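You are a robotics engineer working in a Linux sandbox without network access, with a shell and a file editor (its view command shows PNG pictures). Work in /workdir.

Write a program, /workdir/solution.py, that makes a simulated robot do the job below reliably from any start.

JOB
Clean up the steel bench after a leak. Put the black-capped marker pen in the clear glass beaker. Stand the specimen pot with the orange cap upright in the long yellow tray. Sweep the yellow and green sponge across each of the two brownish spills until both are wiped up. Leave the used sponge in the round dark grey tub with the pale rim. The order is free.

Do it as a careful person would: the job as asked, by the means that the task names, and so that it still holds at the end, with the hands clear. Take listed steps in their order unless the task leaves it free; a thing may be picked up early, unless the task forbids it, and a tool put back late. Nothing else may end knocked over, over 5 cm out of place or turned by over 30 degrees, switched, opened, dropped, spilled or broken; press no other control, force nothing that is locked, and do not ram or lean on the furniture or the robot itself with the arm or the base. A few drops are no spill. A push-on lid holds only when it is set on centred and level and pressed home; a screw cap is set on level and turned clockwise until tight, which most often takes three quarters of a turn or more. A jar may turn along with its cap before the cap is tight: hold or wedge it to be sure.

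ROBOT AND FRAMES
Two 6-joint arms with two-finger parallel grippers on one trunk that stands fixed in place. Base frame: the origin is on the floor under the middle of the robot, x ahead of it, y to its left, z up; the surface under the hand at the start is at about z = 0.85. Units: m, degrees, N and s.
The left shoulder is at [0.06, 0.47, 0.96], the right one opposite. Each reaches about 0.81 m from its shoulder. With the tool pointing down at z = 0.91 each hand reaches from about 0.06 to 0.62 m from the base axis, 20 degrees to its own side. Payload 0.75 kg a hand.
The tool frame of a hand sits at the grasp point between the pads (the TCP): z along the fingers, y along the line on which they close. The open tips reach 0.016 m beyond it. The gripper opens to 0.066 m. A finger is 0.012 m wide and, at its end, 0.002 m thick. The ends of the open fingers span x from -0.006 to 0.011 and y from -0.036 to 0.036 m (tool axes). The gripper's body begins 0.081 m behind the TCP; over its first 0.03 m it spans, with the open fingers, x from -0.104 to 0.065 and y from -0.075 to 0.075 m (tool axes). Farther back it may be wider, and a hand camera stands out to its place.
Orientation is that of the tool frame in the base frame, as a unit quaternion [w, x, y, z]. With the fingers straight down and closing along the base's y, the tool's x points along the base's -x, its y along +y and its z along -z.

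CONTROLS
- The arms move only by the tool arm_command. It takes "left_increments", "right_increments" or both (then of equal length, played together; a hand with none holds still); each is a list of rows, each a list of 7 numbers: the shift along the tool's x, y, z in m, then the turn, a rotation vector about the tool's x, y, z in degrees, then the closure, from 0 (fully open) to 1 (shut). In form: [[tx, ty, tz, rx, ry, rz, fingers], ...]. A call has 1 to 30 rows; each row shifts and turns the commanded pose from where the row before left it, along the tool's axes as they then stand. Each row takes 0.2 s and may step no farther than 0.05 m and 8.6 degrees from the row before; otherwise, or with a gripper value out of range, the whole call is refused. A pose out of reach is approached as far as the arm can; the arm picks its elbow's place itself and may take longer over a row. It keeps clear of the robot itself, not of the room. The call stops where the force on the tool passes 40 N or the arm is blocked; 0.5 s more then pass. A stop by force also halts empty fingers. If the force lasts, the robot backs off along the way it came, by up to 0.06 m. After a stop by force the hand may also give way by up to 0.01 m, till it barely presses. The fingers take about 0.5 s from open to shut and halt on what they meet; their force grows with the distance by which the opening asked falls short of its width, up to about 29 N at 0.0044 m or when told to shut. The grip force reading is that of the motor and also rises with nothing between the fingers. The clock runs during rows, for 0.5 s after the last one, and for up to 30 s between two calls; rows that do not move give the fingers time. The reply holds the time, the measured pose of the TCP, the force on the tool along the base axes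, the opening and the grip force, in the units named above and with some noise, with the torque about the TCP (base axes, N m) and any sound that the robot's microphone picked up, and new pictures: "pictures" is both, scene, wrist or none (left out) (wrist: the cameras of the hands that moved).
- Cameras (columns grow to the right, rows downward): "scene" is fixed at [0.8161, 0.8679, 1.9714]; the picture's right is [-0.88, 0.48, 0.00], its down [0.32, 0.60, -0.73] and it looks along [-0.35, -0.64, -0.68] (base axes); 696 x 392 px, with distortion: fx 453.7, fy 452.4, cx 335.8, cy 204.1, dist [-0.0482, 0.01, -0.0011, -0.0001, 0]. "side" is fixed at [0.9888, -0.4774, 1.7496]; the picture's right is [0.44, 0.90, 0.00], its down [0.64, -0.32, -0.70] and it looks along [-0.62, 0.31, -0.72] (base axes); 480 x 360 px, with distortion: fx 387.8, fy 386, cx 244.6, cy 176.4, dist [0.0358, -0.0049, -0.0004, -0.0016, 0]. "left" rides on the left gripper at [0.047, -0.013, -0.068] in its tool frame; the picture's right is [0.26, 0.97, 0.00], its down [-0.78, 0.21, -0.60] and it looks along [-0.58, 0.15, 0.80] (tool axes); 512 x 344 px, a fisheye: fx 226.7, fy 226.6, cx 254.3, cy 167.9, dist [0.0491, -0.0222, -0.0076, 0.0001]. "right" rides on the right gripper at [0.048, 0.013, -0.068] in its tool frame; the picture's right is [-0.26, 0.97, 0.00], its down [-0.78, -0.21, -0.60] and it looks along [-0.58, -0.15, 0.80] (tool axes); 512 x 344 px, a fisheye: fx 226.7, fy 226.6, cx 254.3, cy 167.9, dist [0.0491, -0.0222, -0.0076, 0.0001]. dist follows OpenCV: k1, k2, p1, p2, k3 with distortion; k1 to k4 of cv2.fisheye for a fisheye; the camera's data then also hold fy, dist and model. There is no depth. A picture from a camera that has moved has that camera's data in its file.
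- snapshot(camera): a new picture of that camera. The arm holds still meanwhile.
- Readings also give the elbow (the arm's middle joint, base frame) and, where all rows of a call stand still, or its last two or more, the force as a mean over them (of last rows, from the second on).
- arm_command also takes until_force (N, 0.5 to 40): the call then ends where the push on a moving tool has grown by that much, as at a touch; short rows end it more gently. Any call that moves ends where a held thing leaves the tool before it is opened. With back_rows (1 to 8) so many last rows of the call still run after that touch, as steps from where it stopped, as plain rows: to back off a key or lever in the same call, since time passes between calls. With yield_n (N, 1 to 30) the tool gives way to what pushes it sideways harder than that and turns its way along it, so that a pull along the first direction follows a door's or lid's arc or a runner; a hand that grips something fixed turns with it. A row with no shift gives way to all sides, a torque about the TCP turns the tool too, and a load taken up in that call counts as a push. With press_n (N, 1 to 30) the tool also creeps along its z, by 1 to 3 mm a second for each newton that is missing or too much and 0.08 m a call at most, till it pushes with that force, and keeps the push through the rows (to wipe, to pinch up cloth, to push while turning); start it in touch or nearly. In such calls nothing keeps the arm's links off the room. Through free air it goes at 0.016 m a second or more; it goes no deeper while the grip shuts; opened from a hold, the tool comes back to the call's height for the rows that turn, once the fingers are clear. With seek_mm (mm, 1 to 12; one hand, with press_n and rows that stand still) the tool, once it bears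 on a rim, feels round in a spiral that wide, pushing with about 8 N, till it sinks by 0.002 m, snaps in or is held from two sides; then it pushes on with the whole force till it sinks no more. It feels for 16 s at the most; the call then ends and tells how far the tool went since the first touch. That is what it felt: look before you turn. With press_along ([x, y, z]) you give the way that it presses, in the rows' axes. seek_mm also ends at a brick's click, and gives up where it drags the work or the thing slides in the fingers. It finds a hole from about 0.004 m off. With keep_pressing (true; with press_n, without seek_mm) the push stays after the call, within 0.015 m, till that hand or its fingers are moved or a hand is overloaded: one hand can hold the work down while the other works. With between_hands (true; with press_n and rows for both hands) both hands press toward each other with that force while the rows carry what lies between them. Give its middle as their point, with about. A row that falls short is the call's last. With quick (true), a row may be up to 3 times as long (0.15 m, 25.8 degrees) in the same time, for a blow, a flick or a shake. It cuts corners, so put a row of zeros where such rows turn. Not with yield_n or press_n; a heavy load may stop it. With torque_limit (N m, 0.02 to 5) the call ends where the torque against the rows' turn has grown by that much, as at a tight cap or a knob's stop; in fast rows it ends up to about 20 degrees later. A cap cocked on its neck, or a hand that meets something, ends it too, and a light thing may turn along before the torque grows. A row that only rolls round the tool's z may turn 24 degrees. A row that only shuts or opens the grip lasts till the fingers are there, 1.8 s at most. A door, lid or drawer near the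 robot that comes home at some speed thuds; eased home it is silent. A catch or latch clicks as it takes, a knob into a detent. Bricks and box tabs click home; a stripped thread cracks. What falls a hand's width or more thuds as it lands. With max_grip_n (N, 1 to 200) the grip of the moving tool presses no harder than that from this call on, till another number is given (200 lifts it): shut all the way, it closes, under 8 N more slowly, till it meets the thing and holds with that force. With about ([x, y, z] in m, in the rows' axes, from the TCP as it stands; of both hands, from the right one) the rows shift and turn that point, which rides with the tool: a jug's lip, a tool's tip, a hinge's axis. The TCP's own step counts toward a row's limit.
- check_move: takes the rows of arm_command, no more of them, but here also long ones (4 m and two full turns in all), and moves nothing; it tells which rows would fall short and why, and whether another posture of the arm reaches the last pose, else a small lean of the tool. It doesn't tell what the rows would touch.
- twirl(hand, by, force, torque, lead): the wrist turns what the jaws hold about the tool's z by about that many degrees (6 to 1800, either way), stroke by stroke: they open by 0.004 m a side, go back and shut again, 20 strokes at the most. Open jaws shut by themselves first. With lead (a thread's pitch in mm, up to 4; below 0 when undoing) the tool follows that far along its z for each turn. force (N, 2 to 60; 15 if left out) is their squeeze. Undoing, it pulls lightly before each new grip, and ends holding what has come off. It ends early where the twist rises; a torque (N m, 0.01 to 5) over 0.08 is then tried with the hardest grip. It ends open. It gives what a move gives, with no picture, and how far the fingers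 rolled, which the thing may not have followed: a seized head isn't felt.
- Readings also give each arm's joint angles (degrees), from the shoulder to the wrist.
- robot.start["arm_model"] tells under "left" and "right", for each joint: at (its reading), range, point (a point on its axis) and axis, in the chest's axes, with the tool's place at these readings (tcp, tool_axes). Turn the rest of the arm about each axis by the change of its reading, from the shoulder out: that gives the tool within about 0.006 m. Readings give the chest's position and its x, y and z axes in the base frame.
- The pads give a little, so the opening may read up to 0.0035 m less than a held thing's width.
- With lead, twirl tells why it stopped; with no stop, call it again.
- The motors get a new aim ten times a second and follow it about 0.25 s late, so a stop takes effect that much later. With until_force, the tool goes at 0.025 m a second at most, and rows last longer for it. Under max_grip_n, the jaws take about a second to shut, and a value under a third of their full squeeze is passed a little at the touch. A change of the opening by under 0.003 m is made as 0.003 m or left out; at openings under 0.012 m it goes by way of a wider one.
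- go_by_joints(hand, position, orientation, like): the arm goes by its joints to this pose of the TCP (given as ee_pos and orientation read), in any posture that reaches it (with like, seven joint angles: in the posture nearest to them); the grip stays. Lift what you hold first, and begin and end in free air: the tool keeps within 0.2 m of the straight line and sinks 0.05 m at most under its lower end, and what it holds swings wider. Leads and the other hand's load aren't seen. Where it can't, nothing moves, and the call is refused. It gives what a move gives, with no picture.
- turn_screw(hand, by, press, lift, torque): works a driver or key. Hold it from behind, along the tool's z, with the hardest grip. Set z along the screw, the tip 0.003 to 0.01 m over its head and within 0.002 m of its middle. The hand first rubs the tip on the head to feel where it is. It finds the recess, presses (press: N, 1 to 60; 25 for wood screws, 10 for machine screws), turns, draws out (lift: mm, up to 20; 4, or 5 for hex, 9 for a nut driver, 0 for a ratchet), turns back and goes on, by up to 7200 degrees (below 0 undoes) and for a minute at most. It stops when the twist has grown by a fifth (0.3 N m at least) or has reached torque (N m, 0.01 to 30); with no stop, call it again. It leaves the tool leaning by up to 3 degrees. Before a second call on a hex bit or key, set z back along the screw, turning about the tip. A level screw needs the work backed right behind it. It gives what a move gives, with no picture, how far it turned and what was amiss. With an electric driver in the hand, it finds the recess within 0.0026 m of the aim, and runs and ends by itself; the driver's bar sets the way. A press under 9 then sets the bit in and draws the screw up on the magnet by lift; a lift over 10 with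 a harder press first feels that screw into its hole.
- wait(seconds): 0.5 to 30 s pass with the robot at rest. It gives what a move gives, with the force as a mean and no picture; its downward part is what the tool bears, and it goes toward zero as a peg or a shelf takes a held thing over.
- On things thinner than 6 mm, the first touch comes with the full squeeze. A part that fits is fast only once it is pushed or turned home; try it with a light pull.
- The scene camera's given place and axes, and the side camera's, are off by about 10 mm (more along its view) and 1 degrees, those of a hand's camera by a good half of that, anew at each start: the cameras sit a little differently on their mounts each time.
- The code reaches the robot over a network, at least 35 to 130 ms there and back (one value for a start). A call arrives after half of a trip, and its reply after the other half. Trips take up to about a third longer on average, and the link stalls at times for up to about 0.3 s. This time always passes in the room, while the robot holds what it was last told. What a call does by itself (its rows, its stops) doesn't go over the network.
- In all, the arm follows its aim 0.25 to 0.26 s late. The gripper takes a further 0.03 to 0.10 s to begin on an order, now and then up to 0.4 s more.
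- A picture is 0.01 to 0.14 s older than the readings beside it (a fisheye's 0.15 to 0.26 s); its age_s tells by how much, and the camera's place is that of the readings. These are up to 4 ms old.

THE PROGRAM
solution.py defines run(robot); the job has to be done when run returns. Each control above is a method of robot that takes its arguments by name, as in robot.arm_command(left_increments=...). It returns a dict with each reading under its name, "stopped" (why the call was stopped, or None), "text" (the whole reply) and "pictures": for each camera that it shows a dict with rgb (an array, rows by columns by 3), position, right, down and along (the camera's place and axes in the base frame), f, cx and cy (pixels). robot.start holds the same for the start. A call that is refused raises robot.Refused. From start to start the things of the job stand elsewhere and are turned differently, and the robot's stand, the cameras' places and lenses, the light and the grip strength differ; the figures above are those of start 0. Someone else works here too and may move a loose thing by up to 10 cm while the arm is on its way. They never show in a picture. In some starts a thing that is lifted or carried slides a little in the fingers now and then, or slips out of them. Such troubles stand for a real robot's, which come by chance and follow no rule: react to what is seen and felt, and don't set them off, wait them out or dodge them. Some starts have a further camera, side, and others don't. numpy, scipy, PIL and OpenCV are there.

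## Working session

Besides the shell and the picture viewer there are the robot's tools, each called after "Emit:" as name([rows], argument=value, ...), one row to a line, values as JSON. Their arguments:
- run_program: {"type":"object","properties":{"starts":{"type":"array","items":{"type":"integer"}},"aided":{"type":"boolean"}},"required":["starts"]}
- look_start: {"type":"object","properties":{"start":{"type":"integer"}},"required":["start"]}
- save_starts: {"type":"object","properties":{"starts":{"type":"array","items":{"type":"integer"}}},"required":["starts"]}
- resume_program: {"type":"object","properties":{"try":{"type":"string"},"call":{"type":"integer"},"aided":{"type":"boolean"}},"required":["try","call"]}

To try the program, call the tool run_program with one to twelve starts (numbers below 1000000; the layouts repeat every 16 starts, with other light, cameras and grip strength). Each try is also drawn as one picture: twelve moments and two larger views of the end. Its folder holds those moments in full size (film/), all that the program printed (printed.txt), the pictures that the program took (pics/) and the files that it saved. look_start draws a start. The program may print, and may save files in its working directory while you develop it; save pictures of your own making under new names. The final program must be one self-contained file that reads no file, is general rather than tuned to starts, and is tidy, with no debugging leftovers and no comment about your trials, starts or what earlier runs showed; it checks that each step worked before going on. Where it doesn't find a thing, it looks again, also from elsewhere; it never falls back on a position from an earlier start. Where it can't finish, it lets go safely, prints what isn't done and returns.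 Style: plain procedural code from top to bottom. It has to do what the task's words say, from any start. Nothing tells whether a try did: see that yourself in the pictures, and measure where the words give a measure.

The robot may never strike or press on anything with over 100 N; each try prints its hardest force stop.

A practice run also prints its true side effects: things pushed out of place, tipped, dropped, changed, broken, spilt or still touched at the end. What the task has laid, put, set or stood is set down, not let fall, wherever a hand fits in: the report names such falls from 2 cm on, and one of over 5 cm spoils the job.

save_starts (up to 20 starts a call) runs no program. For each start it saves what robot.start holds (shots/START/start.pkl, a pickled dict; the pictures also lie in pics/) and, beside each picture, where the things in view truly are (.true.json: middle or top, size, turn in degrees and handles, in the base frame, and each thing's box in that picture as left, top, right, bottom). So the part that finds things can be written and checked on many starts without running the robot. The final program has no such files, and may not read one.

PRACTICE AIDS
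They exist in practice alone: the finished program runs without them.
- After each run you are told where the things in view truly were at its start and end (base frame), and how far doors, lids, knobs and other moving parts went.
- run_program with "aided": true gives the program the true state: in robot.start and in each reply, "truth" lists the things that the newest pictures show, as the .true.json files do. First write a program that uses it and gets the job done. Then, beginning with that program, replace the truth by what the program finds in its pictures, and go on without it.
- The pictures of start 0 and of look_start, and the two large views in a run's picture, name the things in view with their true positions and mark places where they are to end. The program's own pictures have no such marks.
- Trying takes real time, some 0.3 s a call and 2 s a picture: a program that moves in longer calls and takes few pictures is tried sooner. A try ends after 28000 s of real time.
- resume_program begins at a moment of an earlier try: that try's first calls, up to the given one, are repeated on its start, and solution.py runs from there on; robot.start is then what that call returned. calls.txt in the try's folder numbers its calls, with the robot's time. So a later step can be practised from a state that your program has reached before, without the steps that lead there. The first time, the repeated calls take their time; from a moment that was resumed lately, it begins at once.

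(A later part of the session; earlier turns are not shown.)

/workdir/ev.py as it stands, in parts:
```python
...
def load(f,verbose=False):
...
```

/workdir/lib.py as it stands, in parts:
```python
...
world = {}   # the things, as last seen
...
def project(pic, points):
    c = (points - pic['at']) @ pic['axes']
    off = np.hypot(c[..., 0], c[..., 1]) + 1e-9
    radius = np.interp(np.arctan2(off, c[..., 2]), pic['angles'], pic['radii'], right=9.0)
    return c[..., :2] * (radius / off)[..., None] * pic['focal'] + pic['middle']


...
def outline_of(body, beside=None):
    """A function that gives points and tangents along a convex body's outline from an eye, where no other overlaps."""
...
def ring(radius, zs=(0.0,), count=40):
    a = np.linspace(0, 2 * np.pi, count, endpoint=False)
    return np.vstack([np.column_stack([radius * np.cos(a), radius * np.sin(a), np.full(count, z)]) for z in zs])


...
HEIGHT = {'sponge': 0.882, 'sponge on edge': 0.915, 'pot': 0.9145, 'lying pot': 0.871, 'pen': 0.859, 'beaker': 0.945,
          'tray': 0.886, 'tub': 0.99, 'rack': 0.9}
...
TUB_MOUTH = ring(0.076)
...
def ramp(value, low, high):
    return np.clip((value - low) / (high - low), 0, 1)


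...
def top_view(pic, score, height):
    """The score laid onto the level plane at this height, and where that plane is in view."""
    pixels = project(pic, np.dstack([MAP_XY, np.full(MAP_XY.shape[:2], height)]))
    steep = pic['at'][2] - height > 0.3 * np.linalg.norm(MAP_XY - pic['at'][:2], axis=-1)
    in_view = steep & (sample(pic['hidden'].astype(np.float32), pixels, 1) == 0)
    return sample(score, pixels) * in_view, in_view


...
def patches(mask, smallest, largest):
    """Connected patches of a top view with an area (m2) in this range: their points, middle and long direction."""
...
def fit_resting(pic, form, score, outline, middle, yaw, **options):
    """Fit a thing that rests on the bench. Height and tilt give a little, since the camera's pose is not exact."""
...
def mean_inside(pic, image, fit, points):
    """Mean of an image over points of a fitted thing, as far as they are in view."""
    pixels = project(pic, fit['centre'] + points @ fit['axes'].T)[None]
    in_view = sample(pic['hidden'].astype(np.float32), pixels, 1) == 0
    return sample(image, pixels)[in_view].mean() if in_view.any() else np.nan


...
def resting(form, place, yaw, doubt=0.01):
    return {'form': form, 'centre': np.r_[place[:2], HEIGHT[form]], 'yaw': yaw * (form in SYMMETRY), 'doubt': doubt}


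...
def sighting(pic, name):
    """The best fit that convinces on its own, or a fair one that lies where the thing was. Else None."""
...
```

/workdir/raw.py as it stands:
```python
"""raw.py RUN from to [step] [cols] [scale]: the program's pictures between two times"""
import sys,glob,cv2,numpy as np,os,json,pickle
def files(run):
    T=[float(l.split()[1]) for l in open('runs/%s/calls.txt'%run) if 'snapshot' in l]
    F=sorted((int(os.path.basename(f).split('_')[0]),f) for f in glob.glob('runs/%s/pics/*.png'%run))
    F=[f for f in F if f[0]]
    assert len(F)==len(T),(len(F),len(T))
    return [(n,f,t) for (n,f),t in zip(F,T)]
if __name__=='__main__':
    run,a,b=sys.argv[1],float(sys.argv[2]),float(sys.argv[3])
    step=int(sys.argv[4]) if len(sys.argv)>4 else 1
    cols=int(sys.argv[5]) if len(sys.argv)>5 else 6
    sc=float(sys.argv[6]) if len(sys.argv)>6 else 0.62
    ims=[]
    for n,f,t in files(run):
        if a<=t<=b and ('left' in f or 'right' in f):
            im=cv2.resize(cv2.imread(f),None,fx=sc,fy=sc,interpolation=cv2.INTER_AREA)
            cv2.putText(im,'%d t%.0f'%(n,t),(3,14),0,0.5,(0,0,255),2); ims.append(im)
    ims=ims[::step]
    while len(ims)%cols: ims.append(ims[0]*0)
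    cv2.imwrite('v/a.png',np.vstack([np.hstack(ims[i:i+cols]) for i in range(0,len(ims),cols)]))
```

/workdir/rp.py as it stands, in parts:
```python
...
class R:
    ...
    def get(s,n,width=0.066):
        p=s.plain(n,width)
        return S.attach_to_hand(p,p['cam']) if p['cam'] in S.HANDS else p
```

```bash
cd /workdir && cat src/80_act.py
```

```text
# ---------------------------------------------------------------- going and looking

PARK = {hand: (SHOULDER[hand] + [0.26, 0, 0.18], tool_axes(0, 0)) for hand in HANDS}
SURVEY = {'right': ((0.3, -0.35, 10, 0), (0.3, -0.14, 20, 0), (0.38, -0.2, 15, 10)),    # x, y, heading, lean
          'left': ((0.3, 0.13, -20, 0), (0.39, 0.19, -15, 10), (0.37, 0.32, -10, 0),
                   (0.44, 0.44, 0, 0), (0.29, 0.45, 0, 0))}


def load_points(held):
    return None if held is None else held['centre'] + GRIP[held['form']]['shape'] @ held['axes'].T


def holder(name):
    return next((hand for hand in HANDS if rig[hand]['held'] and rig[hand]['held']['name'] == name), None)


def way_to(hand, pose):
    return route(hand, tcp(hand), pose, obstacles(), opening(hand), load_points(rig[hand]['held']))


def go(hand, pose):
    """Go round the obstacles to a pose, with the other arm out of the way."""
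    other = HANDS[hand == 'left']
    if pose is not PARK[hand] and np.linalg.norm(tcp(other)[0] - PARK[other][0]) > 0.03:
        go(other, PARK[other])
    poses, room = way_to(hand, pose)
    if room < 0:
        raise Trouble('no clear way for the %s hand' % hand)
    move(hand, poses)


def go_to_best(hand, options):
    """Go to the cheapest of the options (cost, pose, details) to which there is a way. Returns its details.

    Poses from which the work has gone wrong before cost more.
    """
    def total(option):
        place, axes = option[1]
        failures = sum(np.linalg.norm(place - p) < 0.03 and np.linalg.norm(axes - a) < 0.7 for p, a in rig['shunned'])
        return option[0] + 3 * failures

    for _, pose, details in sorted([option for option in options if option[0] < np.inf], key=total)[:12]:
        if way_to(hand, pose)[1] > 0.003:
            rig['chosen'] = pose
            go(hand, pose)
            return details
    raise Trouble('no room for the %s hand to work in' % hand)


def look_at(hand, points, distance, earlier=()):
    """Take a picture from where the points are best in view, and from another side than the earlier pictures."""
    middle, options = points.mean(0), []
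    blocks, load = obstacles(), load_points(rig[hand]['held'])
    offsets = [[0, aside, distance] for aside in (0.0, -0.1, 0.1)]
    if load is None:
        offsets = [offsets[0], [-0.5 * distance, 0, 0.85 * distance]]
    for heading in bearing(middle - SHOULDER[hand]) + np.arange(-120, 121, 30):
        for lean in (-12, 0, 15, 30):
            for offset in offsets:
                axes = tool_axes(heading, lean)
                pose = middle - axes @ offset, axes
                side = unit(pose[0] + axes @ rig[hand]['view']['at'] - middle)
                cost = strain(hand, [pose], blocks, opening(hand), load) + abs(lean) / 15 + 3 * (1 - side[2])
                cost += 20 * (1 - share_in_view(hand, pose, points)) + np.linalg.norm(axes - tcp(hand)[1]) / 2
                cost += 12 * max([0.0] + [0.8 - np.linalg.norm(side - unit(pic['at'] - middle)) for pic in earlier])
                options.append((cost, pose, None))
    go_to_best(hand, options)
    return look(hand)


def peer_at(hand, points):
    """Take a picture from a pose near the present one at which the load hides least of the points."""
    (place, axes), options = tcp(hand), []
    heading, lean = heading_and_lean(axes)
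    blocks, load = obstacles(), load_points(rig[hand]['held'])
    for shift in grid(np.arange(-0.08, 0.09, 0.04), np.arange(-0.08, 0.09, 0.04), [0.0, 0.05]):
        for change in (-30, -15, 0, 15, 30):
            pose = place + turn(2, heading) @ shift, tool_axes(heading, lean + change)
            cost = 20 * (1 - share_in_view(hand, pose, points)) + 20 * np.linalg.norm(shift) + abs(change) / 20
            options.append((cost, pose))
    options = sorted(options, key=lambda option: option[0])[:120]
    go_to_best(hand, [(cost + strain(hand, [pose], blocks, opening(hand), load), pose, None) for cost, pose in options])
    return look(hand)


def sweep(hand):
    """Pictures of the hand's half of the bench; the first ones also serve to measure how its camera sits."""
    pics, plain = [], [read_picture(rig['robot'].start['pictures'][hand])]
    aside = (0, 1, -1)[rig['surveys'] % 3]
    for x, y, heading, lean in SURVEY[hand]:
        go(hand, (np.array([x, y + 0.03 * aside, 1.13]), tool_axes(heading + 25 * aside, lean)))
        plain.append(snapshot(hand))
        if not rig[hand]['measured'] and len(plain) > 2:
            rig[hand]['measured'] = measure_mount(hand, plain) > 0.8
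        pics.append((plain[-1], rig['reply']))
    now = rig['reply']
    for pic, rig['reply'] in pics:
        attach_to_hand(pic, hand)
    rig['reply'] = now
    return [pic for pic, _ in pics]


def fixed_pictures():
    return [look(camera) for camera in rig['robot'].start['pictures'] if camera not in HANDS]


def survey(names):
    """Look over the whole bench, each time from other places, and place these things anew. Returns the pictures."""
    pics = sweep('right') + sweep('left') + fixed_pictures()
    rig['surveys'] += 1
    for name in names:
        agree(name, pics)
    return pics


def nearest_hand(point):
    return min(HANDS, key=lambda hand: np.linalg.norm(point[:2] - SHOULDER[hand][:2]))


def find_again(name):
    """Look for a thing round the place where it last was, then all over the bench."""
    if name in world:
        point = np.r_[world[name]['centre'][:2], BENCH]
        hand = nearest_hand(point)
        pics = [look_at(hand, point + ring(0.09, count=12), 0.24)]
        pics.append(look_at(hand, point + ring(0.09, count=12), 0.24, pics))
        agree(name, pics + fixed_pictures())
    if name not in world and rig['surveys'] < 5:
        survey([name])
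    if name not in world:
        raise Trouble('the %s is nowhere to be seen' % name)


def locate(name):
    """A thing as it was last seen; one that has been missed is looked for first."""
    if name not in world or world[name].get('lost'):
        find_again(name)
    return world[name]


def confirmed(name, test):
    """Whether one of up to four pictures of a thing, taken from different sides, passes the test."""
    hand, pics = nearest_hand(locate(name)['centre']), []
    for count in range(4):
        points = world[name]['centre'] + ring(0.04, count=8)
        pics.append(look_at(hand, points, 0.13, pics[1:]) if count else look(hand))
        if update(pics[-1], name) and test(pics[-1]):
            return True
    return False


def is_inside(name, vessel, test):
    """Whether a thing that was last seen at a vessel, or is nowhere on the bench, shows in that vessel."""
    if holder(name) or vessel not in world:
        return False
    if name in world and not (world[name].get('lost') and apart(world[name], world[vessel]) < 0.15):
        return False
    inside = confirmed(vessel, test)
    if inside or name in world:
        world[name] = dict(world.get(name) or resting(name, world[vessel]['centre'], 0), lost=True, away=inside)
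    return inside


def rim_of(name):
    return world[name]['centre'] + RIMS[name] @ turn(2, world[name]['yaw']).T


def rim_is_hidden(hand, name):
    return share_in_view(hand, tcp(hand), rim_of(name)) < 0.45


def missed(name):
    """Note that a thing has to be looked for, and give the trouble to raise."""
    world[name]['lost'] = True
    return Trouble('the %s is not where it was' % name)


def home_in(hand, name, path_for):
    """From the first pose of a path to its second, which follow the thing as the hand's camera sees it.

    Where a load or the fingers hide most of a vessel's rim, the hand first looks at it from aside.
    """
    held = rig[hand]['held']
    if held:
        seen = not rim_is_hidden(hand, name) and update(look(hand), name)
        if not seen and not update(peer_at(hand, rim_of(name)), name):
            raise missed(name)
        go(hand, path_for(world[name])[0])
    for step in range(6):
        before = world[name]
        pic = look(hand)
        if held:
            measure_load(hand, pic)
        if not update(pic, name) and not (held and rim_is_hidden(hand, name)):
            raise missed(name)
        if not alike(before, world[name]) or (step and apart(before, world[name]) > 0.025):
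            raise Trouble('the %s has been moved' % name)
        path = path_for(world[name])
        off = path[1][0] - tcp(hand)[0]
        if step and np.linalg.norm(off[:2]) < 0.002 + 0.002 * step and abs(off[2]) < 0.01:
            return path
        reach(hand, path[1])
    raise Trouble('the hand does not come to rest over the %s' % name)


# ---------------------------------------------------------------- taking hold

# For each form: the opening on the way in and when shut, the squeeze, the opening read in a hold, its outer points.
POT_SHAPE = np.vstack([ring(0.021, (0.0065, -0.0065), 12), ring(0.017, (-0.035, -0.0645), 12)])
GRIP = {'pot': {'open': OPEN, 'shut': 0.0, 'force': 18, 'reads': (0.028, 0.047), 'shape': POT_SHAPE},
        'pen': {'open': 0.046, 'shut': 0.0, 'force': 22, 'reads': (0.011, 0.03),
                'shape': ring(0.009, np.linspace(-0.0675, 0.0675, 7), 6)[:, [2, 0, 1]]},
        'sponge': {'open': OPEN, 'shut': 0.038, 'force': 200, 'reads': (0.03, 0.05),
                   'shape': grid(np.linspace(-0.0475, 0.0475, 5), [-0.0325, 0, 0.0325], [-0.032, 0])},
        'sponge on edge': {'open': OPEN, 'shut': 0.014, 'force': 200, 'reads': (0.008, 0.028),
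                           'shape': grid(np.linspace(-0.0475, 0.0475, 5), [-0.016, 0.016], [-0.065, -0.032, 0])}}
GRIP['lying pot'] = dict(GRIP['pot'], force=25)


def grasps(form, tight):
    """Ways to take a thing: the heading from its own, the lean, how far ahead of its middle, and a cost.

    In a tight place the pen may be taken by either end, and askew; the shutting fingers then turn it.
    """
    if form == 'pot':
        return [{'turn': t, 'lean': lean, 'cost': abs(lean - 15) / 15}
                for t in range(0, 360, 15) for lean in (5, 15, 25, 35, 45)]
    if form == 'lying pot':
        return [{'turn': 180 * (lean < 0), 'lean': lean, 'cost': 0.0} for lean in (-35, -25, -15, 35, 45)]
    if form == 'pen':
        shifts = {-0.05: 0, -0.02: 0, 0.02: 0, **({0.05: 2, -0.058: 3} if tight else {})}
        return [{'turn': t, 'lean': lean, 'shift': shift, 'skew': skew,
                 'cost': abs(lean - 25) / 15 + t / 180 + abs(skew) / 6 + shifts[shift]}
                for t in (0, 180) for lean in (-15, 0, 10, 20, 30, 37) for shift in shifts
                for skew in ((0, -17, 17, -33, 33) if tight else (0,))]
    return [{'turn': t, 'lean': lean, 'side': side, 'cost': abs(lean - 20) / 15}
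            for t in (0, 180) for lean in (0, 10, 20, 28, 36) for side in (-1, 1)]


def grasp_path(thing, grasp):
    """Two poses to look from, and the poses from there to the hold.

    The flat sponge is as wide as the open fingers. So the hand rolls aside, puts one finger down beside it, nudges it
    with that finger and meanwhile rolls level, which brings the other finger down clear of its edge.
    """
    heading = thing['yaw'] + grasp['turn']
    axes = tool_axes(heading + grasp.get('skew', 0), grasp['lean'])
    point = thing['centre'] + grasp.get('shift', 0) * along(heading)
    if thing['form'] != 'sponge':
        depth, back = {'pot': (0.002, 0.042), 'lying pot': (0.003, 0.042), 'pen': (0.009, 0.03),
                       'sponge on edge': (-0.022, 0.055)}[thing['form']]
        hold = point - axes @ [0.002, 0, depth], axes
        return [shifted(hold, back=back + 0.06), shifted(hold, back=back), hold]
    side, path = grasp['side'], []
    point = point + 0.008 * np.tan(np.radians(grasp['lean'])) * along(heading)
    for gap, depth, roll in ((0.008, -0.008, 18), (0.008, 0.008, 18), (-0.0015, 0.008, 16), (-0.001, 0.008, 9),
                             (-0.001, 0.008, 0), (-0.001, 0.019, 0)):
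        rolled = Rotation.from_rotvec(np.radians(-side * roll) * along(heading)).as_matrix() @ axes
        tip = point + side * (0.0325 + gap) * along(heading + 90) - depth * UP
        path.append((tip - rolled @ [0.003, side * 0.034, TIP], rolled))
    return [shifted(path[-1], back=0.11)] + path


def hold_of(name, thing, pose):
    """A thing's pose in the axes of a tool that has shut on it. A fallen pot is held as a tilted upright one."""
    heading = heading_and_lean(pose[1])[0]
    yaw = heading + 180 * round(wrap(thing['yaw'] - heading) / 180) * (SYMMETRY.get(thing['form']) == 360)
    form, tilt = ('pot', -90) if thing['form'] == 'lying pot' else (thing['form'], 0)
    return {'name': name, 'form': form, 'centre': (thing['centre'] - pose[0]) @ pose[1] * [1, 0, 1],
            'axes': pose[1].T @ turn(2, yaw) @ turn(1, tilt)}


def pose_with(held, centre, heading, lean):
    """The tool's pose that puts the middle of its load there."""
    axes = tool_axes(heading, lean)
    return centre - axes @ held['centre'], axes


def lean_for(up):
    """The lean at which this direction in the tool's axes points up."""
    return np.degrees(np.arctan2(-up[0], -up[2]))


def is_held_pen(pic, fit):
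    """Whether a fit in the tool's axes passes between the pads and goes from light to dark where the cap begins."""
    top = 0.006 * unit((pic['at'] - fit['centre']) @ fit['axes'] * [0, 1, 1])
    barrel, cap = (mean_inside(pic, pic['rgb'].min(-1), fit, top + grid(xs, [-0.003, 0, 0.003], [0]))
                   for xs in ((0.0, 0.004, 0.008), (0.032, 0.038, 0.044)))
    return np.linalg.norm(np.cross(fit['centre'] - PADS, fit['axes'][:, 0])) < 0.007 and barrel > 1.3 * cap


def measure_load(hand, pic):
    """The pen and the pot can turn and slide in the fingers: fit them anew, unless too much of them is hidden."""
    held = rig[hand]['held']
    if held['name'] == 'sponge':
        return
    colour, outline, spans = {'pen': ('dark', pen_outline, (16, 9, 5, 3, 2)),
                              'pot': ('orange', outline_of(POT_CAP), (25, 14, 8, 4, 2))}[held['name']]
    local = dict(rig[hand]['view'], hidden=pic['fingers'])
    fits = []
    for pitch, slide in product((0, -7, 7, -14, 14, -22, 22, -32, 32), (0, -0.005, 0.005, -0.012, 0.012)):
        centre = PADS + turn(1, pitch) @ (held['centre'] + slide * held['axes'][:, 0] - PADS)
        fit = fit_outline(local, colour_score(pic, colour), outline, centre, turn(1, pitch) @ held['axes'],
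                          [0.006, 0.002, 0.004, 2, 6, 2], spans, 0.18)
        change = 3 * np.linalg.norm(fit['centre'] - held['centre']) + np.linalg.norm(fit['axes'] - held['axes']) / 8
        fit['merit'] = fit['support'] * np.sqrt(fit['in_view']) - change
        convincing = fit['support'] > 0.85 if held['name'] == 'pot' else fit['merit'] > 0.5 and is_held_pen(local, fit)
        if convincing and fit['in_view'] > 0.55:
            fits.append(fit)
    if fits:
        best = max(fits, key=lambda fit: fit['merit'])
        held.update(centre=best['centre'], axes=best['axes'])


def straddle(hand, grasp):
    """Get the fingers down on both sides of the flat sponge. If the second one dents its top, nudge it again."""
    for stages in ((2, 3, 4, 5), (3, 3, 4, 5), (3, 3, 4, 5)):
        for stage in stages:
            move_through(hand, [grasp_path(world['sponge'], grasp)[stage]])
            fit = refresh(look(hand), 'sponge')
        if fit and fit['support'] > 0.9:
            break
    move_through(hand, [grasp_path(world['sponge'], grasp)[6]])


def pick(hand, name, options):
    """Take a thing with the best of these grasps (cost, grasp) and lift it."""
    form = world[name]['form']
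    rig['handled'].add(name)
    set_fingers(hand, GRIP[form]['open'])
    grasp = go_to_best(hand, [(cost, grasp_path(world[name], g)[0], g) for cost, g in options])
    path = home_in(hand, name, lambda thing: grasp_path(thing, grasp))
    if clearance(hand, path[2:], obstacles([name]), opening(hand)) < 0:
        raise Trouble('no room for the fingers at the %s' % name)
    if form == 'pen':
        move_through(hand, [shifted(path[2], up=0.008)])
        lower(hand, shifted(path[2], up=-0.014))
        move(hand, [shifted(tcp(hand), up=0.001)])
    elif form == 'sponge':
        straddle(hand, grasp)
    else:
        reach(hand, path[2])
    set_fingers(hand, GRIP[form]['shut'], GRIP[form]['force'])
    rig[hand]['held'] = hold_of(name, world[name], tcp(hand))
    world[name]['away'] = True
    if not grips(hand):
        raise Trouble('the fingers missed the %s' % name)
    move_through(hand, [shifted(tcp(hand), up=0.045)])
    measure_load(hand, look(hand))


def let_go(hand):
    """Stop pressing, open the fingers, and note the thing where they held it."""
    follow(hand, [tcp(hand)])
    held, (place, axes) = rig[hand]['held'], tcp(hand)
    rig[hand]['held'] = None
    set_fingers(hand, OPEN)
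    world[held['name']] = resting(held['form'], place + axes @ held['centre'], bearing((axes @ held['axes'])[:, 0]))


def sponge_clings(hand):
    """Whether foam shows right at a fingertip or fills much of the picture, and isn't the sponge lying below."""
    pic, (place, axes) = look(hand), tcp(hand)
    foam = np.float32(colour_score(pic, 'foam') > 0.55)
    beside = place + grid([0.003], [-0.03, 0.03], [0.012, 0.016, 0.02]) @ axes.T
    touching = sample(cv2.blur(foam, (7, 7)), project(pic, beside)[None]).max() > 0.5
    return (foam.mean() > 0.1 or touching) and not refresh(pic, 'sponge')


def shed_sponge(hand):
    """Let the sponge go. Foam catches on a finger that is drawn off slowly, so the hand is snatched away."""
    held, low = rig[hand]['held'], tcp(hand)
    let_go(hand)
    for twist in (12, -12, 20, -20, None):
        away = 0.1 * unit(UP @ tcp(hand)[1] - UP)
        command(hand, [[*away.tolist(), 0.0, 0.0, 0.0, 0.0], [0.0] * 7], quick=True)
        if not sponge_clings(hand):
            return
        if twist:
            follow(hand, straight(tcp(hand), low) + straight(low, (low[0], turn(2, twist) @ low[1])), True)
    set_fingers(hand, GRIP[held['form']]['shut'])
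    rig[hand]['held'] = held
    world['sponge']['away'] = True
    raise Trouble('the sponge clings to the fingers')


def set_down(hand, pose):
    """Lower the load until it rests at about this pose."""
    move_through(hand, [shifted(pose, up=0.016)])
    if not lower(hand, shifted(pose, up=-0.025)):
        raise Trouble('nothing bears the %s' % rig[hand]['held']['name'])


def put_on_bench(hand, spots):
    """Lay or stand the load at the best of these spots (cost, spot), and draw the hand away."""
    held = rig[hand]['held']
    pose = go_to_best(hand, [(extra + cost, shifted(pose, up=0.045), pose)
                             for extra, spot in spots for cost, pose in bench_poses(hand, held, spot)])
    set_down(hand, pose)
    if held['name'] == 'sponge':
        shed_sponge(hand)
    else:
        let_go(hand)
        move_through(hand, [shifted(tcp(hand), back=0.04), shifted(tcp(hand), back=0.08, up=0.02)])


def bench_poses(hand, held, spot):
    """Poses, with their cost, that rest a load at a spot."""
    lean = lean_for(held['axes'][:, 2])
    if held['form'] == 'pot':
        headings = bearing(spot['centre'] - SHOULDER[hand]) + np.arange(-150, 151, 30)
    else:
        ahead = bearing((tool_axes(0, lean) @ held['axes'])[:, 0])
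        headings = spot['yaw'] - ahead + np.arange(0, 360, SYMMETRY[held['form']])
    poses = [pose_with(held, spot['centre'], heading, lean) for heading in headings]
    blocks, load = obstacles([held['name']]), load_points(held)
    return [(strain(hand, [pose, shifted(pose, back=0.08, up=0.02)], blocks, OPEN, load), pose) for pose in poses]


def possible_grasps(hand, name, thing, tight=False):
    """The grasps for which there is room, as their cost, the grasp and the hold that it gives."""
    blocks, width, possible = obstacles([name]), GRIP[thing['form']]['open'], []
    for grasp in grasps(thing['form'], tight):
        path = grasp_path(thing, grasp)
        cost = grasp['cost'] + strain(hand, path[:3] + path[-1:], blocks, width)
        held = hold_of(name, thing, path[-1])
        load = load_points(held)
        if cost < np.inf and not (grasp.get('skew') and clearance(hand, path[-1:], blocks, width, load) < 0):
            possible.append((cost, grasp, held))
    return possible


def rated(hand, possible, use):
    """These grasps, cheapest first, with the cost of what is then done with that hold."""
    options = [(cost + use(hand, held), grasp) for cost, grasp, held in possible]
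    return sorted([option for option in options if option[0] < np.inf], key=lambda option: option[0])


def remembered(use):
    """The same cost function, worked out once for each kind of hold."""
    known = {}

    def cost(hand, held):
        key = hand, tuple(np.round(held['centre'], 3) + 0), tuple(np.round(held['axes'][:, 0], 2) + 0)
        if key not in known:
            known[key] = use(hand, held)
        return known[key]
    return cost


def free_spots(name, hand):
    """Clear places on the bench that lie handy for this hand and near to the thing."""
    form = 'pot' if name == 'pot' else world[name]['form']
    back = max(world['rack']['centre'][0] - 0.11, world['front'] + 0.01)
    points = grid(np.arange(world['front'], back, 0.03), np.arange(-0.3, 0.5, 0.03), [HEIGHT[form]])
    gaps = np.min([footprint_gap(points, b) for b in obstacles([name])]
                  + [np.linalg.norm(points[:, None, :2] - spill['left'][::9], axis=-1).min(1, initial=1) + 0.02
                     for spill in world['spills']], 0)
    hands = hand, nearest_hand(world[name]['centre'])
    reaches = [np.linalg.norm((points - SHOULDER[h])[:, :2], axis=1) for h in hands]
    costs = np.maximum(0.12 - gaps, 0) + sum(np.maximum(r - 0.52, 0) + np.maximum(0.3 - r, 0) for r in reaches)
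    costs += 0.1 * np.linalg.norm(points - world[name]['centre'], axis=1)
    turns = (0, -35, 35, 90) if form in SYMMETRY else (0,)
    best = [points[i] for i in np.argsort(costs) if gaps[i] > 0.07][:10]
    return [resting(form, point, bearing(point - SHOULDER[hand]) + t) for point in best for t in turns]


def spots_for(hand, name, use):
    """Free spots on the bench, each with the cost of taking the thing from there."""
    return [(min([cost for cost, _ in rated(hand, possible_grasps(hand, name, spot), use)], default=np.inf), spot)
            for spot in free_spots(name, hand)]


def best_relay(hand, name, use, limit):
    """The cheapest way, under the limit, to move a thing to a spot from which this hand takes it well. Or None."""
    possible, relay = {carrier: possible_grasps(carrier, name, world[name], True) for carrier in HANDS}, None
    for after, spot in sorted(spots_for(hand, name, use), key=lambda option: option[0]):
        laying = remembered(lambda h, held: min(cost for cost, _ in bench_poses(h, held, spot)))
        for carrier in HANDS:
            first = rated(carrier, [option for option in possible[carrier] if option[0] + after < limit], laying)
            if first and first[0][0] + after < limit:
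                limit, relay = first[0][0] + after, (carrier, first, spot)
    return relay


def shove_path(thing, option):
    """Two poses to look from, then the shut fingertips go down beside the thing and push it along one of its axes."""
    way, axes = along(thing['yaw'] + option['way']), tool_axes(option['heading'], option['lean'])
    over = thing['centre'] + (BENCH - HEIGHT[thing['form']] + 0.06) * UP - TIP * axes[:, 2], axes
    touch = over[0] + (GRIP[thing['form']]['shape'] @ along(option['way'])).min() * way
    beside, beyond = (touch - option['gap'] * way, axes), (touch + option['length'] * way, axes)
    return [shifted(over, back=0.06), over, beside, shifted(beside, up=-0.06), shifted(beyond, up=-0.06), beyond]


def shove_options(hand, name):
    """Ways to push a thing over clear bench to where it can be taken."""
    thing, blocks, options = world[name], obstacles([name]), []
    outline = thing['centre'] + GRIP[thing['form']]['shape'] @ turn(2, thing['yaw']).T
    for way, length in product((0, 90, 180, 270), (0.045, 0.07, 0.095)):
        shift = length * along(thing['yaw'] + way)
        gaps = [min(footprint_gap(outline + t * shift, b).min() for b in blocks) for t in np.linspace(0, 1, 5)]
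        moved = dict(thing, centre=thing['centre'] + shift)
        if min(gaps) < min(gaps[0] - 0.006, 0.01) or moved['centre'][0] < world['front'] - 0.01:
            continue
        after = min([cost for h in HANDS for cost, _, _ in possible_grasps(h, name, moved, True)], default=np.inf)
        for gap, heading, lean in product((0.018, 0.034), range(0, 360, 30), (0, 20, 36)) if after < np.inf else ():
            option = {'way': way, 'length': length, 'gap': gap, 'heading': heading, 'lean': lean}
            path = shove_path(thing, option)
            if min(clearance(hand, path[:2], blocks), clearance(hand, path[2:4], obstacles(), 0.0)) > 0.006:
                options.append((after + 20 * length + strain(hand, path, blocks, 0.0), path[0], option))
    return [option for option in options if option[0] < np.inf]


def shove(name):
    """Push a thing out of a place that is too tight for the open fingers. Tells whether there was a way."""
    options = {hand: shove_options(hand, name) for hand in HANDS}
    hand = min(options, key=lambda hand: min([option[0] for option in options[hand]], default=np.inf))
    if not options[hand]:
        return False
    option = go_to_best(hand, options[hand])
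    path = home_in(hand, name, lambda thing: shove_path(thing, option))
    world[name]['lost'] = True
    set_fingers(hand, 0.0, 10)
    move_through(hand, [path[2], shifted(path[3], up=0.016)])
    lower(hand, shifted(path[3], up=-0.01))
    start = shifted(tcp(hand), up=0.003)
    end = start[0] + path[4][0] - path[3][0], start[1]
    move_through(hand, [start, end])
    move_through(hand, [(0.8 * end[0] + 0.2 * start[0], end[1]), path[5]])
    world[name]['centre'] = world[name]['centre'] + option['length'] * along(world[name]['yaw'] + option['way'])
    set_fingers(hand, OPEN)
    return True


def take(hand, name, use):
    """Have a thing in this hand, in a hold that suits its use, and return that hold.

    If the thing lies badly for that, either hand first carries or pushes it to a better spot.
    """
    use, other = remembered(use), holder(name)
    if any(rig[h]['held'] for h in HANDS if h != other):
        raise Trouble('a hand is still full')
    if other == hand and use(hand, rig[hand]['held']) < 25:
        return rig[hand]['held']
    if other:
        put_on_bench(other, spots_for(hand, name, use))
    for moves_left in (3, 2, 1, 0):
        direct = rated(hand, possible_grasps(hand, name, locate(name)), use)
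        cost = direct[0][0] if direct else np.inf
        relay = best_relay(hand, name, use, cost - 6) if moves_left and cost > 8 else None
        if relay:
            carrier, first, spot = relay
            pick(carrier, name, first)
            put_on_bench(carrier, [(0, spot)])
        elif direct:
            break
        elif not (moves_left and name != 'pot' and shove(name)):
            world[name]['lost'] = True
            raise Trouble('no way to take the %s' % name)
    pick(hand, name, direct)
    return rig[hand]['held']
```

```bash
cd /workdir && awk '$2>405 && $2<470' runs/046_start105/calls.txt | tr '\n' ';'; python3 - <<'E'
import raw,cv2,numpy as np,json
F=raw.files('046_start105')
ims=[]
for n,f,t in F:
    if 392<=n<=422:
        j=json.load(open(f[:-3]+'json'));print(n,t,np.round(j['position'],3),np.round(j['along'],2))
        i=cv2.resize(cv2.imread(f),(512,344));cv2.putText(i,'%d t%.0f'%(n,t),(3,20),0,0.7,(0,0,255),2);ims.append(i)
while len(ims)%4: ims.append(ims[0]*0)
cv2.imwrite('v/b.png',np.vstack([np.hstack(ims[k:k+4]) for k in range(0,len(ims),4)]))
E
```

```text
342 405.1 s arm_command;343 405.9 s arm_command;344 406.6 s arm_command;345 407.4 s arm_command;346 408.6 s arm_command;347 409.5 s arm_command;348 410.5 s arm_command;349 411.4 s arm_command;350 412.4 s arm_command;351 415.1 s arm_command;352 416.1 s wait;353 416.2 s snapshot;354 420.2 s arm_command;355 421.2 s wait;356 421.3 s snapshot;357 425.5 s arm_command;358 426.9 s arm_command;359 428.0 s wait;360 428.0 s snapshot;361 429.7 s arm_command;362 430.8 s wait;363 430.8 s snapshot;364 432.2 s arm_command;365 433.2 s wait;366 433.3 s snapshot;367 435.2 s arm_command;368 436.8 s arm_command;369 438.0 s arm_command;370 439.5 s arm_command;371 440.5 s wait;372 440.6 s snapshot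;373 443.0 s arm_command;374 444.1 s wait;375 444.1 s snapshot;376 448.0 s arm_command;377 449.1 s wait;378 449.1 s snapshot;379 450.2 s wait;380 450.3 s snapshot;381 451.4 s wait;382 451.5 s snapshot;383 457.3 s arm_command;384 458.3 s arm_command;385 459.3 s wait;386 459.4 s snapshot;387 461.7 s arm_command;388 462.8 s wait;389 462.8 s snapshot;390 464.4 s arm_command;391 465.5 s wait;392 465.5 s snapshot;393 469.5 s arm_command;392 416.2 [ 0.408 -0.227  1.068] [ 0.51  0.31 -0.8 ]
395 421.3 [ 0.241 -0.126  1.051] [ 0.45 -0.63 -0.63]
399 428.0 [ 0.278 -0.345  1.201] [ 0.57 -0.15 -0.81]
402 430.8 [ 0.279 -0.43   1.152] [ 0.57 -0.16 -0.8 ]
405 433.3 [ 0.281 -0.422  1.123] [ 0.57 -0.15 -0.81]
412 440.6 [ 0.26  -0.355  1.158] [ 0.61  0.   -0.79]
415 444.1 [ 0.305 -0.522  1.163] [ 0.32 -0.29 -0.9 ]
418 449.1 [ 0.286 -0.283  1.138] [-0.42 -0.65 -0.63]
420 450.3 [0.946 0.005 1.896] [-0.61 -0.02 -0.79]
422 451.5 [ 0.893 -0.652  2.16 ] [-0.43  0.37 -0.82]
```

View /workdir/v/b.png

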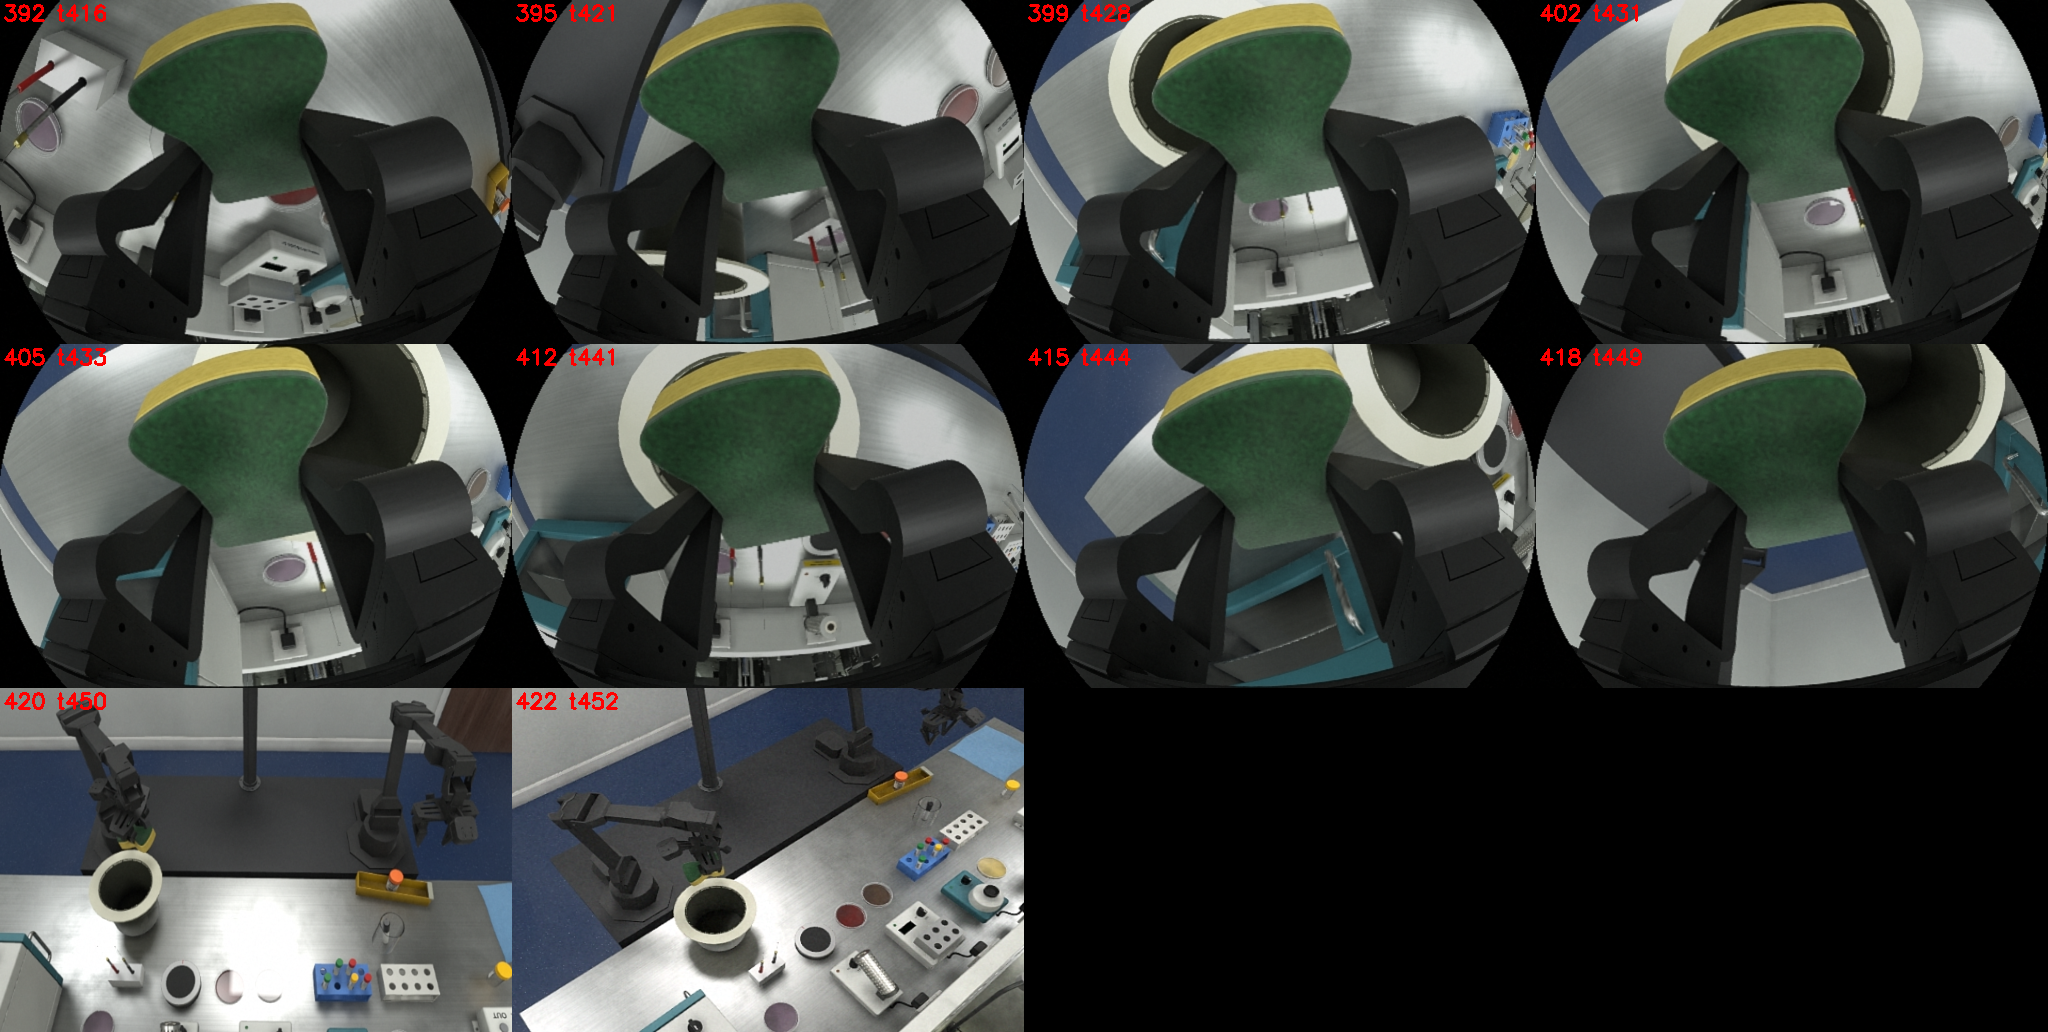

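Emit:
save_starts(starts=[105,106])

```text
shots/105: start.pkl, pics/000_scene.true.json, pics/000_right.true.json, pics/000_left.true.json, pics/000_side.true.json
shots/106: start.pkl, pics/000_scene.true.json, pics/000_right.true.json, pics/000_left.true.json, pics/000_side.true.json
```

```bash
cd /workdir && cat > t105.py <<'E'
import rp,lib as S,numpy as np
R=rp.R('046_start105')
S.world['rack']=S.resting('rack',[0.535,0.27],90)
for n in (33,35,420,422,451,453,482,484):
    p=R.get(n)
    S.world.pop('tub',None)
    dark=np.float32(S.ramp(p['rgb'].max(-1),150,70))
    view=S.top_view(p,dark,S.HEIGHT['tub'])[0]
    import cv2
    mask=cv2.morphologyEx(np.uint8(view>0.5),cv2.MORPH_OPEN,np.ones((7,7),np.uint8))
    print(n,p['cam'],[(np.round(q['middle'],3).tolist(),len(q['points'])*4e-6) for q in S.patches(mask,0.002,0.06)])
    for q in S.patches(mask,0.005,0.025):
        f=S.fit_resting(p,'tub',dark,S.outline_of(S.TUB_MOUTH),q['middle'],0,reaches=(8,4,2))
        print('    ',f['centre'],round(f['support'],2),f['in_view'],S.mean_inside(p,dark,f,S.ring(0.092)),S.mean_inside(p,dark,f,S.ring(0.069)))
    print('   sighting',S.sighting(p,'tub') is not None)
E
python3 t105.py
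```

```text
33 scene [([0.316, -0.449], 0.019488), ([0.455, -0.349], 0.012816), ([0.358, 0.183], 0.00552), ([0.643, -0.459], 0.004928), ([0.57, -0.183], 0.00436), ([0.603, 0.232], 0.0034839999999999997), ([0.301, 0.456], 0.003204), ([0.667, -0.371], 0.002296)]
     [ 0.322 -0.449  0.995] 0.7 1.0 0.0 1.0
     [ 0.459 -0.332  0.99 ] 0.32 1.0 0.13350424 0.5463425
     [0.358 0.183 0.99 ] 0.0 1.0 0.2380939 0.0
   sighting False
35 side [([0.453, -0.493], 0.013864), ([0.738, 0.121], 0.006875999999999999), ([0.732, -0.116], 0.00466), ([0.563, -0.228], 0.0045119999999999995), ([0.564, -0.004], 0.004112), ([0.567, -0.109], 0.003928), ([0.312, 0.454], 0.0030039999999999997), ([0.562, 0.093], 0.002928)]
     [ 0.442 -0.477  0.99 ] 0.4 1.0 0.30814013 0.573288
     [0.735 0.125 0.99 ] 0.21 1.0 0.16793376 0.2618697
   sighting False
420 scene [([0.32, -0.387], 0.019916), ([0.459, -0.297], 0.011776), ([0.643, -0.458], 0.005176), ([0.57, -0.183], 0.004344), ([0.603, 0.233], 0.0040479999999999995), ([0.302, 0.475], 0.003104), ([0.667, -0.371], 0.0025599999999999998), ([0.522, -0.587], 0.00226)]
     [ 0.323 -0.382  0.994] 0.69 1.0 0.0 1.0
     [ 0.466 -0.285  0.99 ] 0.32 1.0 0.09550054 0.38368613
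     [ 0.643 -0.458  0.99 ] 0.0 0.7125 0.23849237 0.29886383
   sighting False
422 side [([0.323, -0.362], 0.019587999999999998), ([0.456, -0.431], 0.013755999999999999), ([0.738, 0.122], 0.006843999999999999), ([0.563, -0.228], 0.004496), ([0.732, -0.115], 0.00448), ([0.564, -0.004], 0.0041199999999999995), ([0.568, -0.109], 0.003948), ([0.313, 0.455], 0.002884)]
     [ 0.327 -0.361  0.994] 0.65 1.0 0.0 1.0
     [ 0.449 -0.418  0.991] 0.5 1.0 0.246737 0.6518695
     [0.737 0.125 0.99 ] 0.24 1.0 0.16499951 0.26572913
   sighting False
451 scene [([0.32, -0.386], 0.019708), ([0.459, -0.296], 0.011951999999999999), ([0.643, -0.458], 0.005232), ([0.57, -0.183], 0.004396), ([0.603, 0.233], 0.004056), ([0.537, -0.566], 0.003316), ([0.301, 0.475], 0.00314), ([0.667, -0.371], 0.002564)]
     [ 0.324 -0.383  0.995] 0.64 1.0 0.0 1.0
     [ 0.465 -0.283  0.99 ] 0.34 1.0 0.114796996 0.45098376
     [ 0.643 -0.458  0.99 ] 0.0 0.7125 0.24890395 0.3047145
   sighting False
453 side [([0.457, -0.429], 0.0144), ([0.738, 0.122], 0.006803999999999999), ([0.732, -0.115], 0.00468), ([0.563, -0.228], 0.0045119999999999995), ([0.564, -0.004], 0.004124), ([0.567, -0.109], 0.00392), ([0.312, 0.453], 0.002996), ([0.561, 0.096], 0.0025239999999999998)]
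     [ 0.444 -0.435  0.99 ] 0.35 1.0 0.26416126 0.5916613
     [0.736 0.124 0.99 ] 0.19 1.0 0.15326843 0.28799212
   sighting False
482 scene [([0.32, -0.386], 0.019708), ([0.459, -0.297], 0.011948), ([0.585, -0.527], 0.008624), ([0.57, -0.183], 0.004392), ([0.603, 0.233], 0.004036), ([0.301, 0.474], 0.003224), ([0.667, -0.371], 0.002544)]
     [ 0.326 -0.385  0.995] 0.52 1.0 0.0 1.0
     [ 0.465 -0.284  0.99 ] 0.29 1.0 0.112200305 0.43122035
     [ 0.585 -0.527  0.99 ] 0.0 1.0 0.29962724 0.3389946
   sighting False
484 side [([0.457, -0.429], 0.01448), ([0.738, 0.122], 0.0068319999999999995), ([0.733, -0.116], 0.004732), ([0.563, -0.228], 0.004508), ([0.564, -0.004], 0.0041199999999999995), ([0.567, -0.109], 0.003908), ([0.313, 0.454], 0.0029679999999999997), ([0.56, 0.093], 0.0027359999999999997)]
     [ 0.443 -0.434  0.99 ] 0.39 1.0 0.2667262 0.5927361
     [0.734 0.127 0.99 ] 0.21 1.0 0.16475937 0.2736199
   sighting False
```

```bash
cd /workdir && cat > t105b.py <<'E'
import rp,lib as S,numpy as np,cv2
R=rp.R('046_start105')
ims=[]
for n in (420,422,453,484,405,415):
    p=R.get(n,0.04)
    dark=np.float32(S.ramp(p['rgb'].max(-1),150,70))
    c=np.array([0.332,-0.363,0.99])
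    f=S.fit_resting(p,'tub',dark,S.outline_of(S.TUB_MOUTH),c,0,reaches=(8,4,2) if not p['hand'] else (40,20,10,5,3))
    px=S.project(p,f['centre']+S.TUB_MOUTH@f['axes'].T); m=px.mean(0)
    k=5 if not p['hand'] else 1.4
    M=np.array([[k,0,250-k*m[0]],[0,k,250-k*m[1]]])
    a=cv2.warpAffine(np.uint8(p['rgb'][...,::-1]),M,(500,500),flags=cv2.INTER_CUBIC).copy()
    for q in px: cv2.circle(a,tuple(np.int32((q-m)*k+250)),2,(0,0,255),-1)
    cv2.putText(a,'%d %.2f %.2f'%(n,f['support'],f['in_view']),(3,20),0,0.7,(0,0,255),2)
    print(n,f['centre'],f['support'])
    ims.append(a)
cv2.imwrite('v/b.png',np.vstack([np.hstack(ims[:3]),np.hstack(ims[3:])]))
E
python3 t105b.py; ls runs/*/pics.pkl | wc -l; ls shots | wc -l; nproc; ls *.py
```

```text
420 [ 0.324 -0.382  0.995] 0.675
422 [ 0.327 -0.362  0.994] 0.6625
453 [ 0.327 -0.362  0.993] 0.5875
484 [ 0.327 -0.362  0.993] 0.575
405 [ 0.338 -0.379  0.999] 0.15217391304347827
415 [ 0.34  -0.371  0.978] 0.8372093023255814
112
25
2
collect.py
debug.py
dump.py
e1.py
e_.py
ed.py
ev.py
ev2.py
exp.py
expbase.py
fin.py
final_candidate_1.py
final_candidate_2.py
fing.py
gen.py
geo.py
kin.py
lib.py
lib_old.py
mont.py
mt.py
pc.py
pv.py
r1.py
r2.py
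r3.py
r4.py
raw.py
rp.py
solution.py
t1.py
t10.py
t105.py
t105b.py
t11.py
t12.py
t13.py
t14.py
t15.py
t16.py
t17.py
t18.py
t19.py
t2.py
t20.py
t21.py
t22.py
t23.py
t24.py
t25.py
t26.py
t27.py
t28.py
t29.py
t3.py
t30.py
t31.py
t31p.py
t32.py
t33.py
t34.py
t35.py
t4.py
t40.py
t41.py
t42.py
t43.py
t44.py
t45.py
t46.py
t47.py
t48.py
t49.py
t5.py
t50.py
t51.py
t52.py
t6.py
t7.py
t8.py
t8b.py
t9.py
top.py
truepose.py
```

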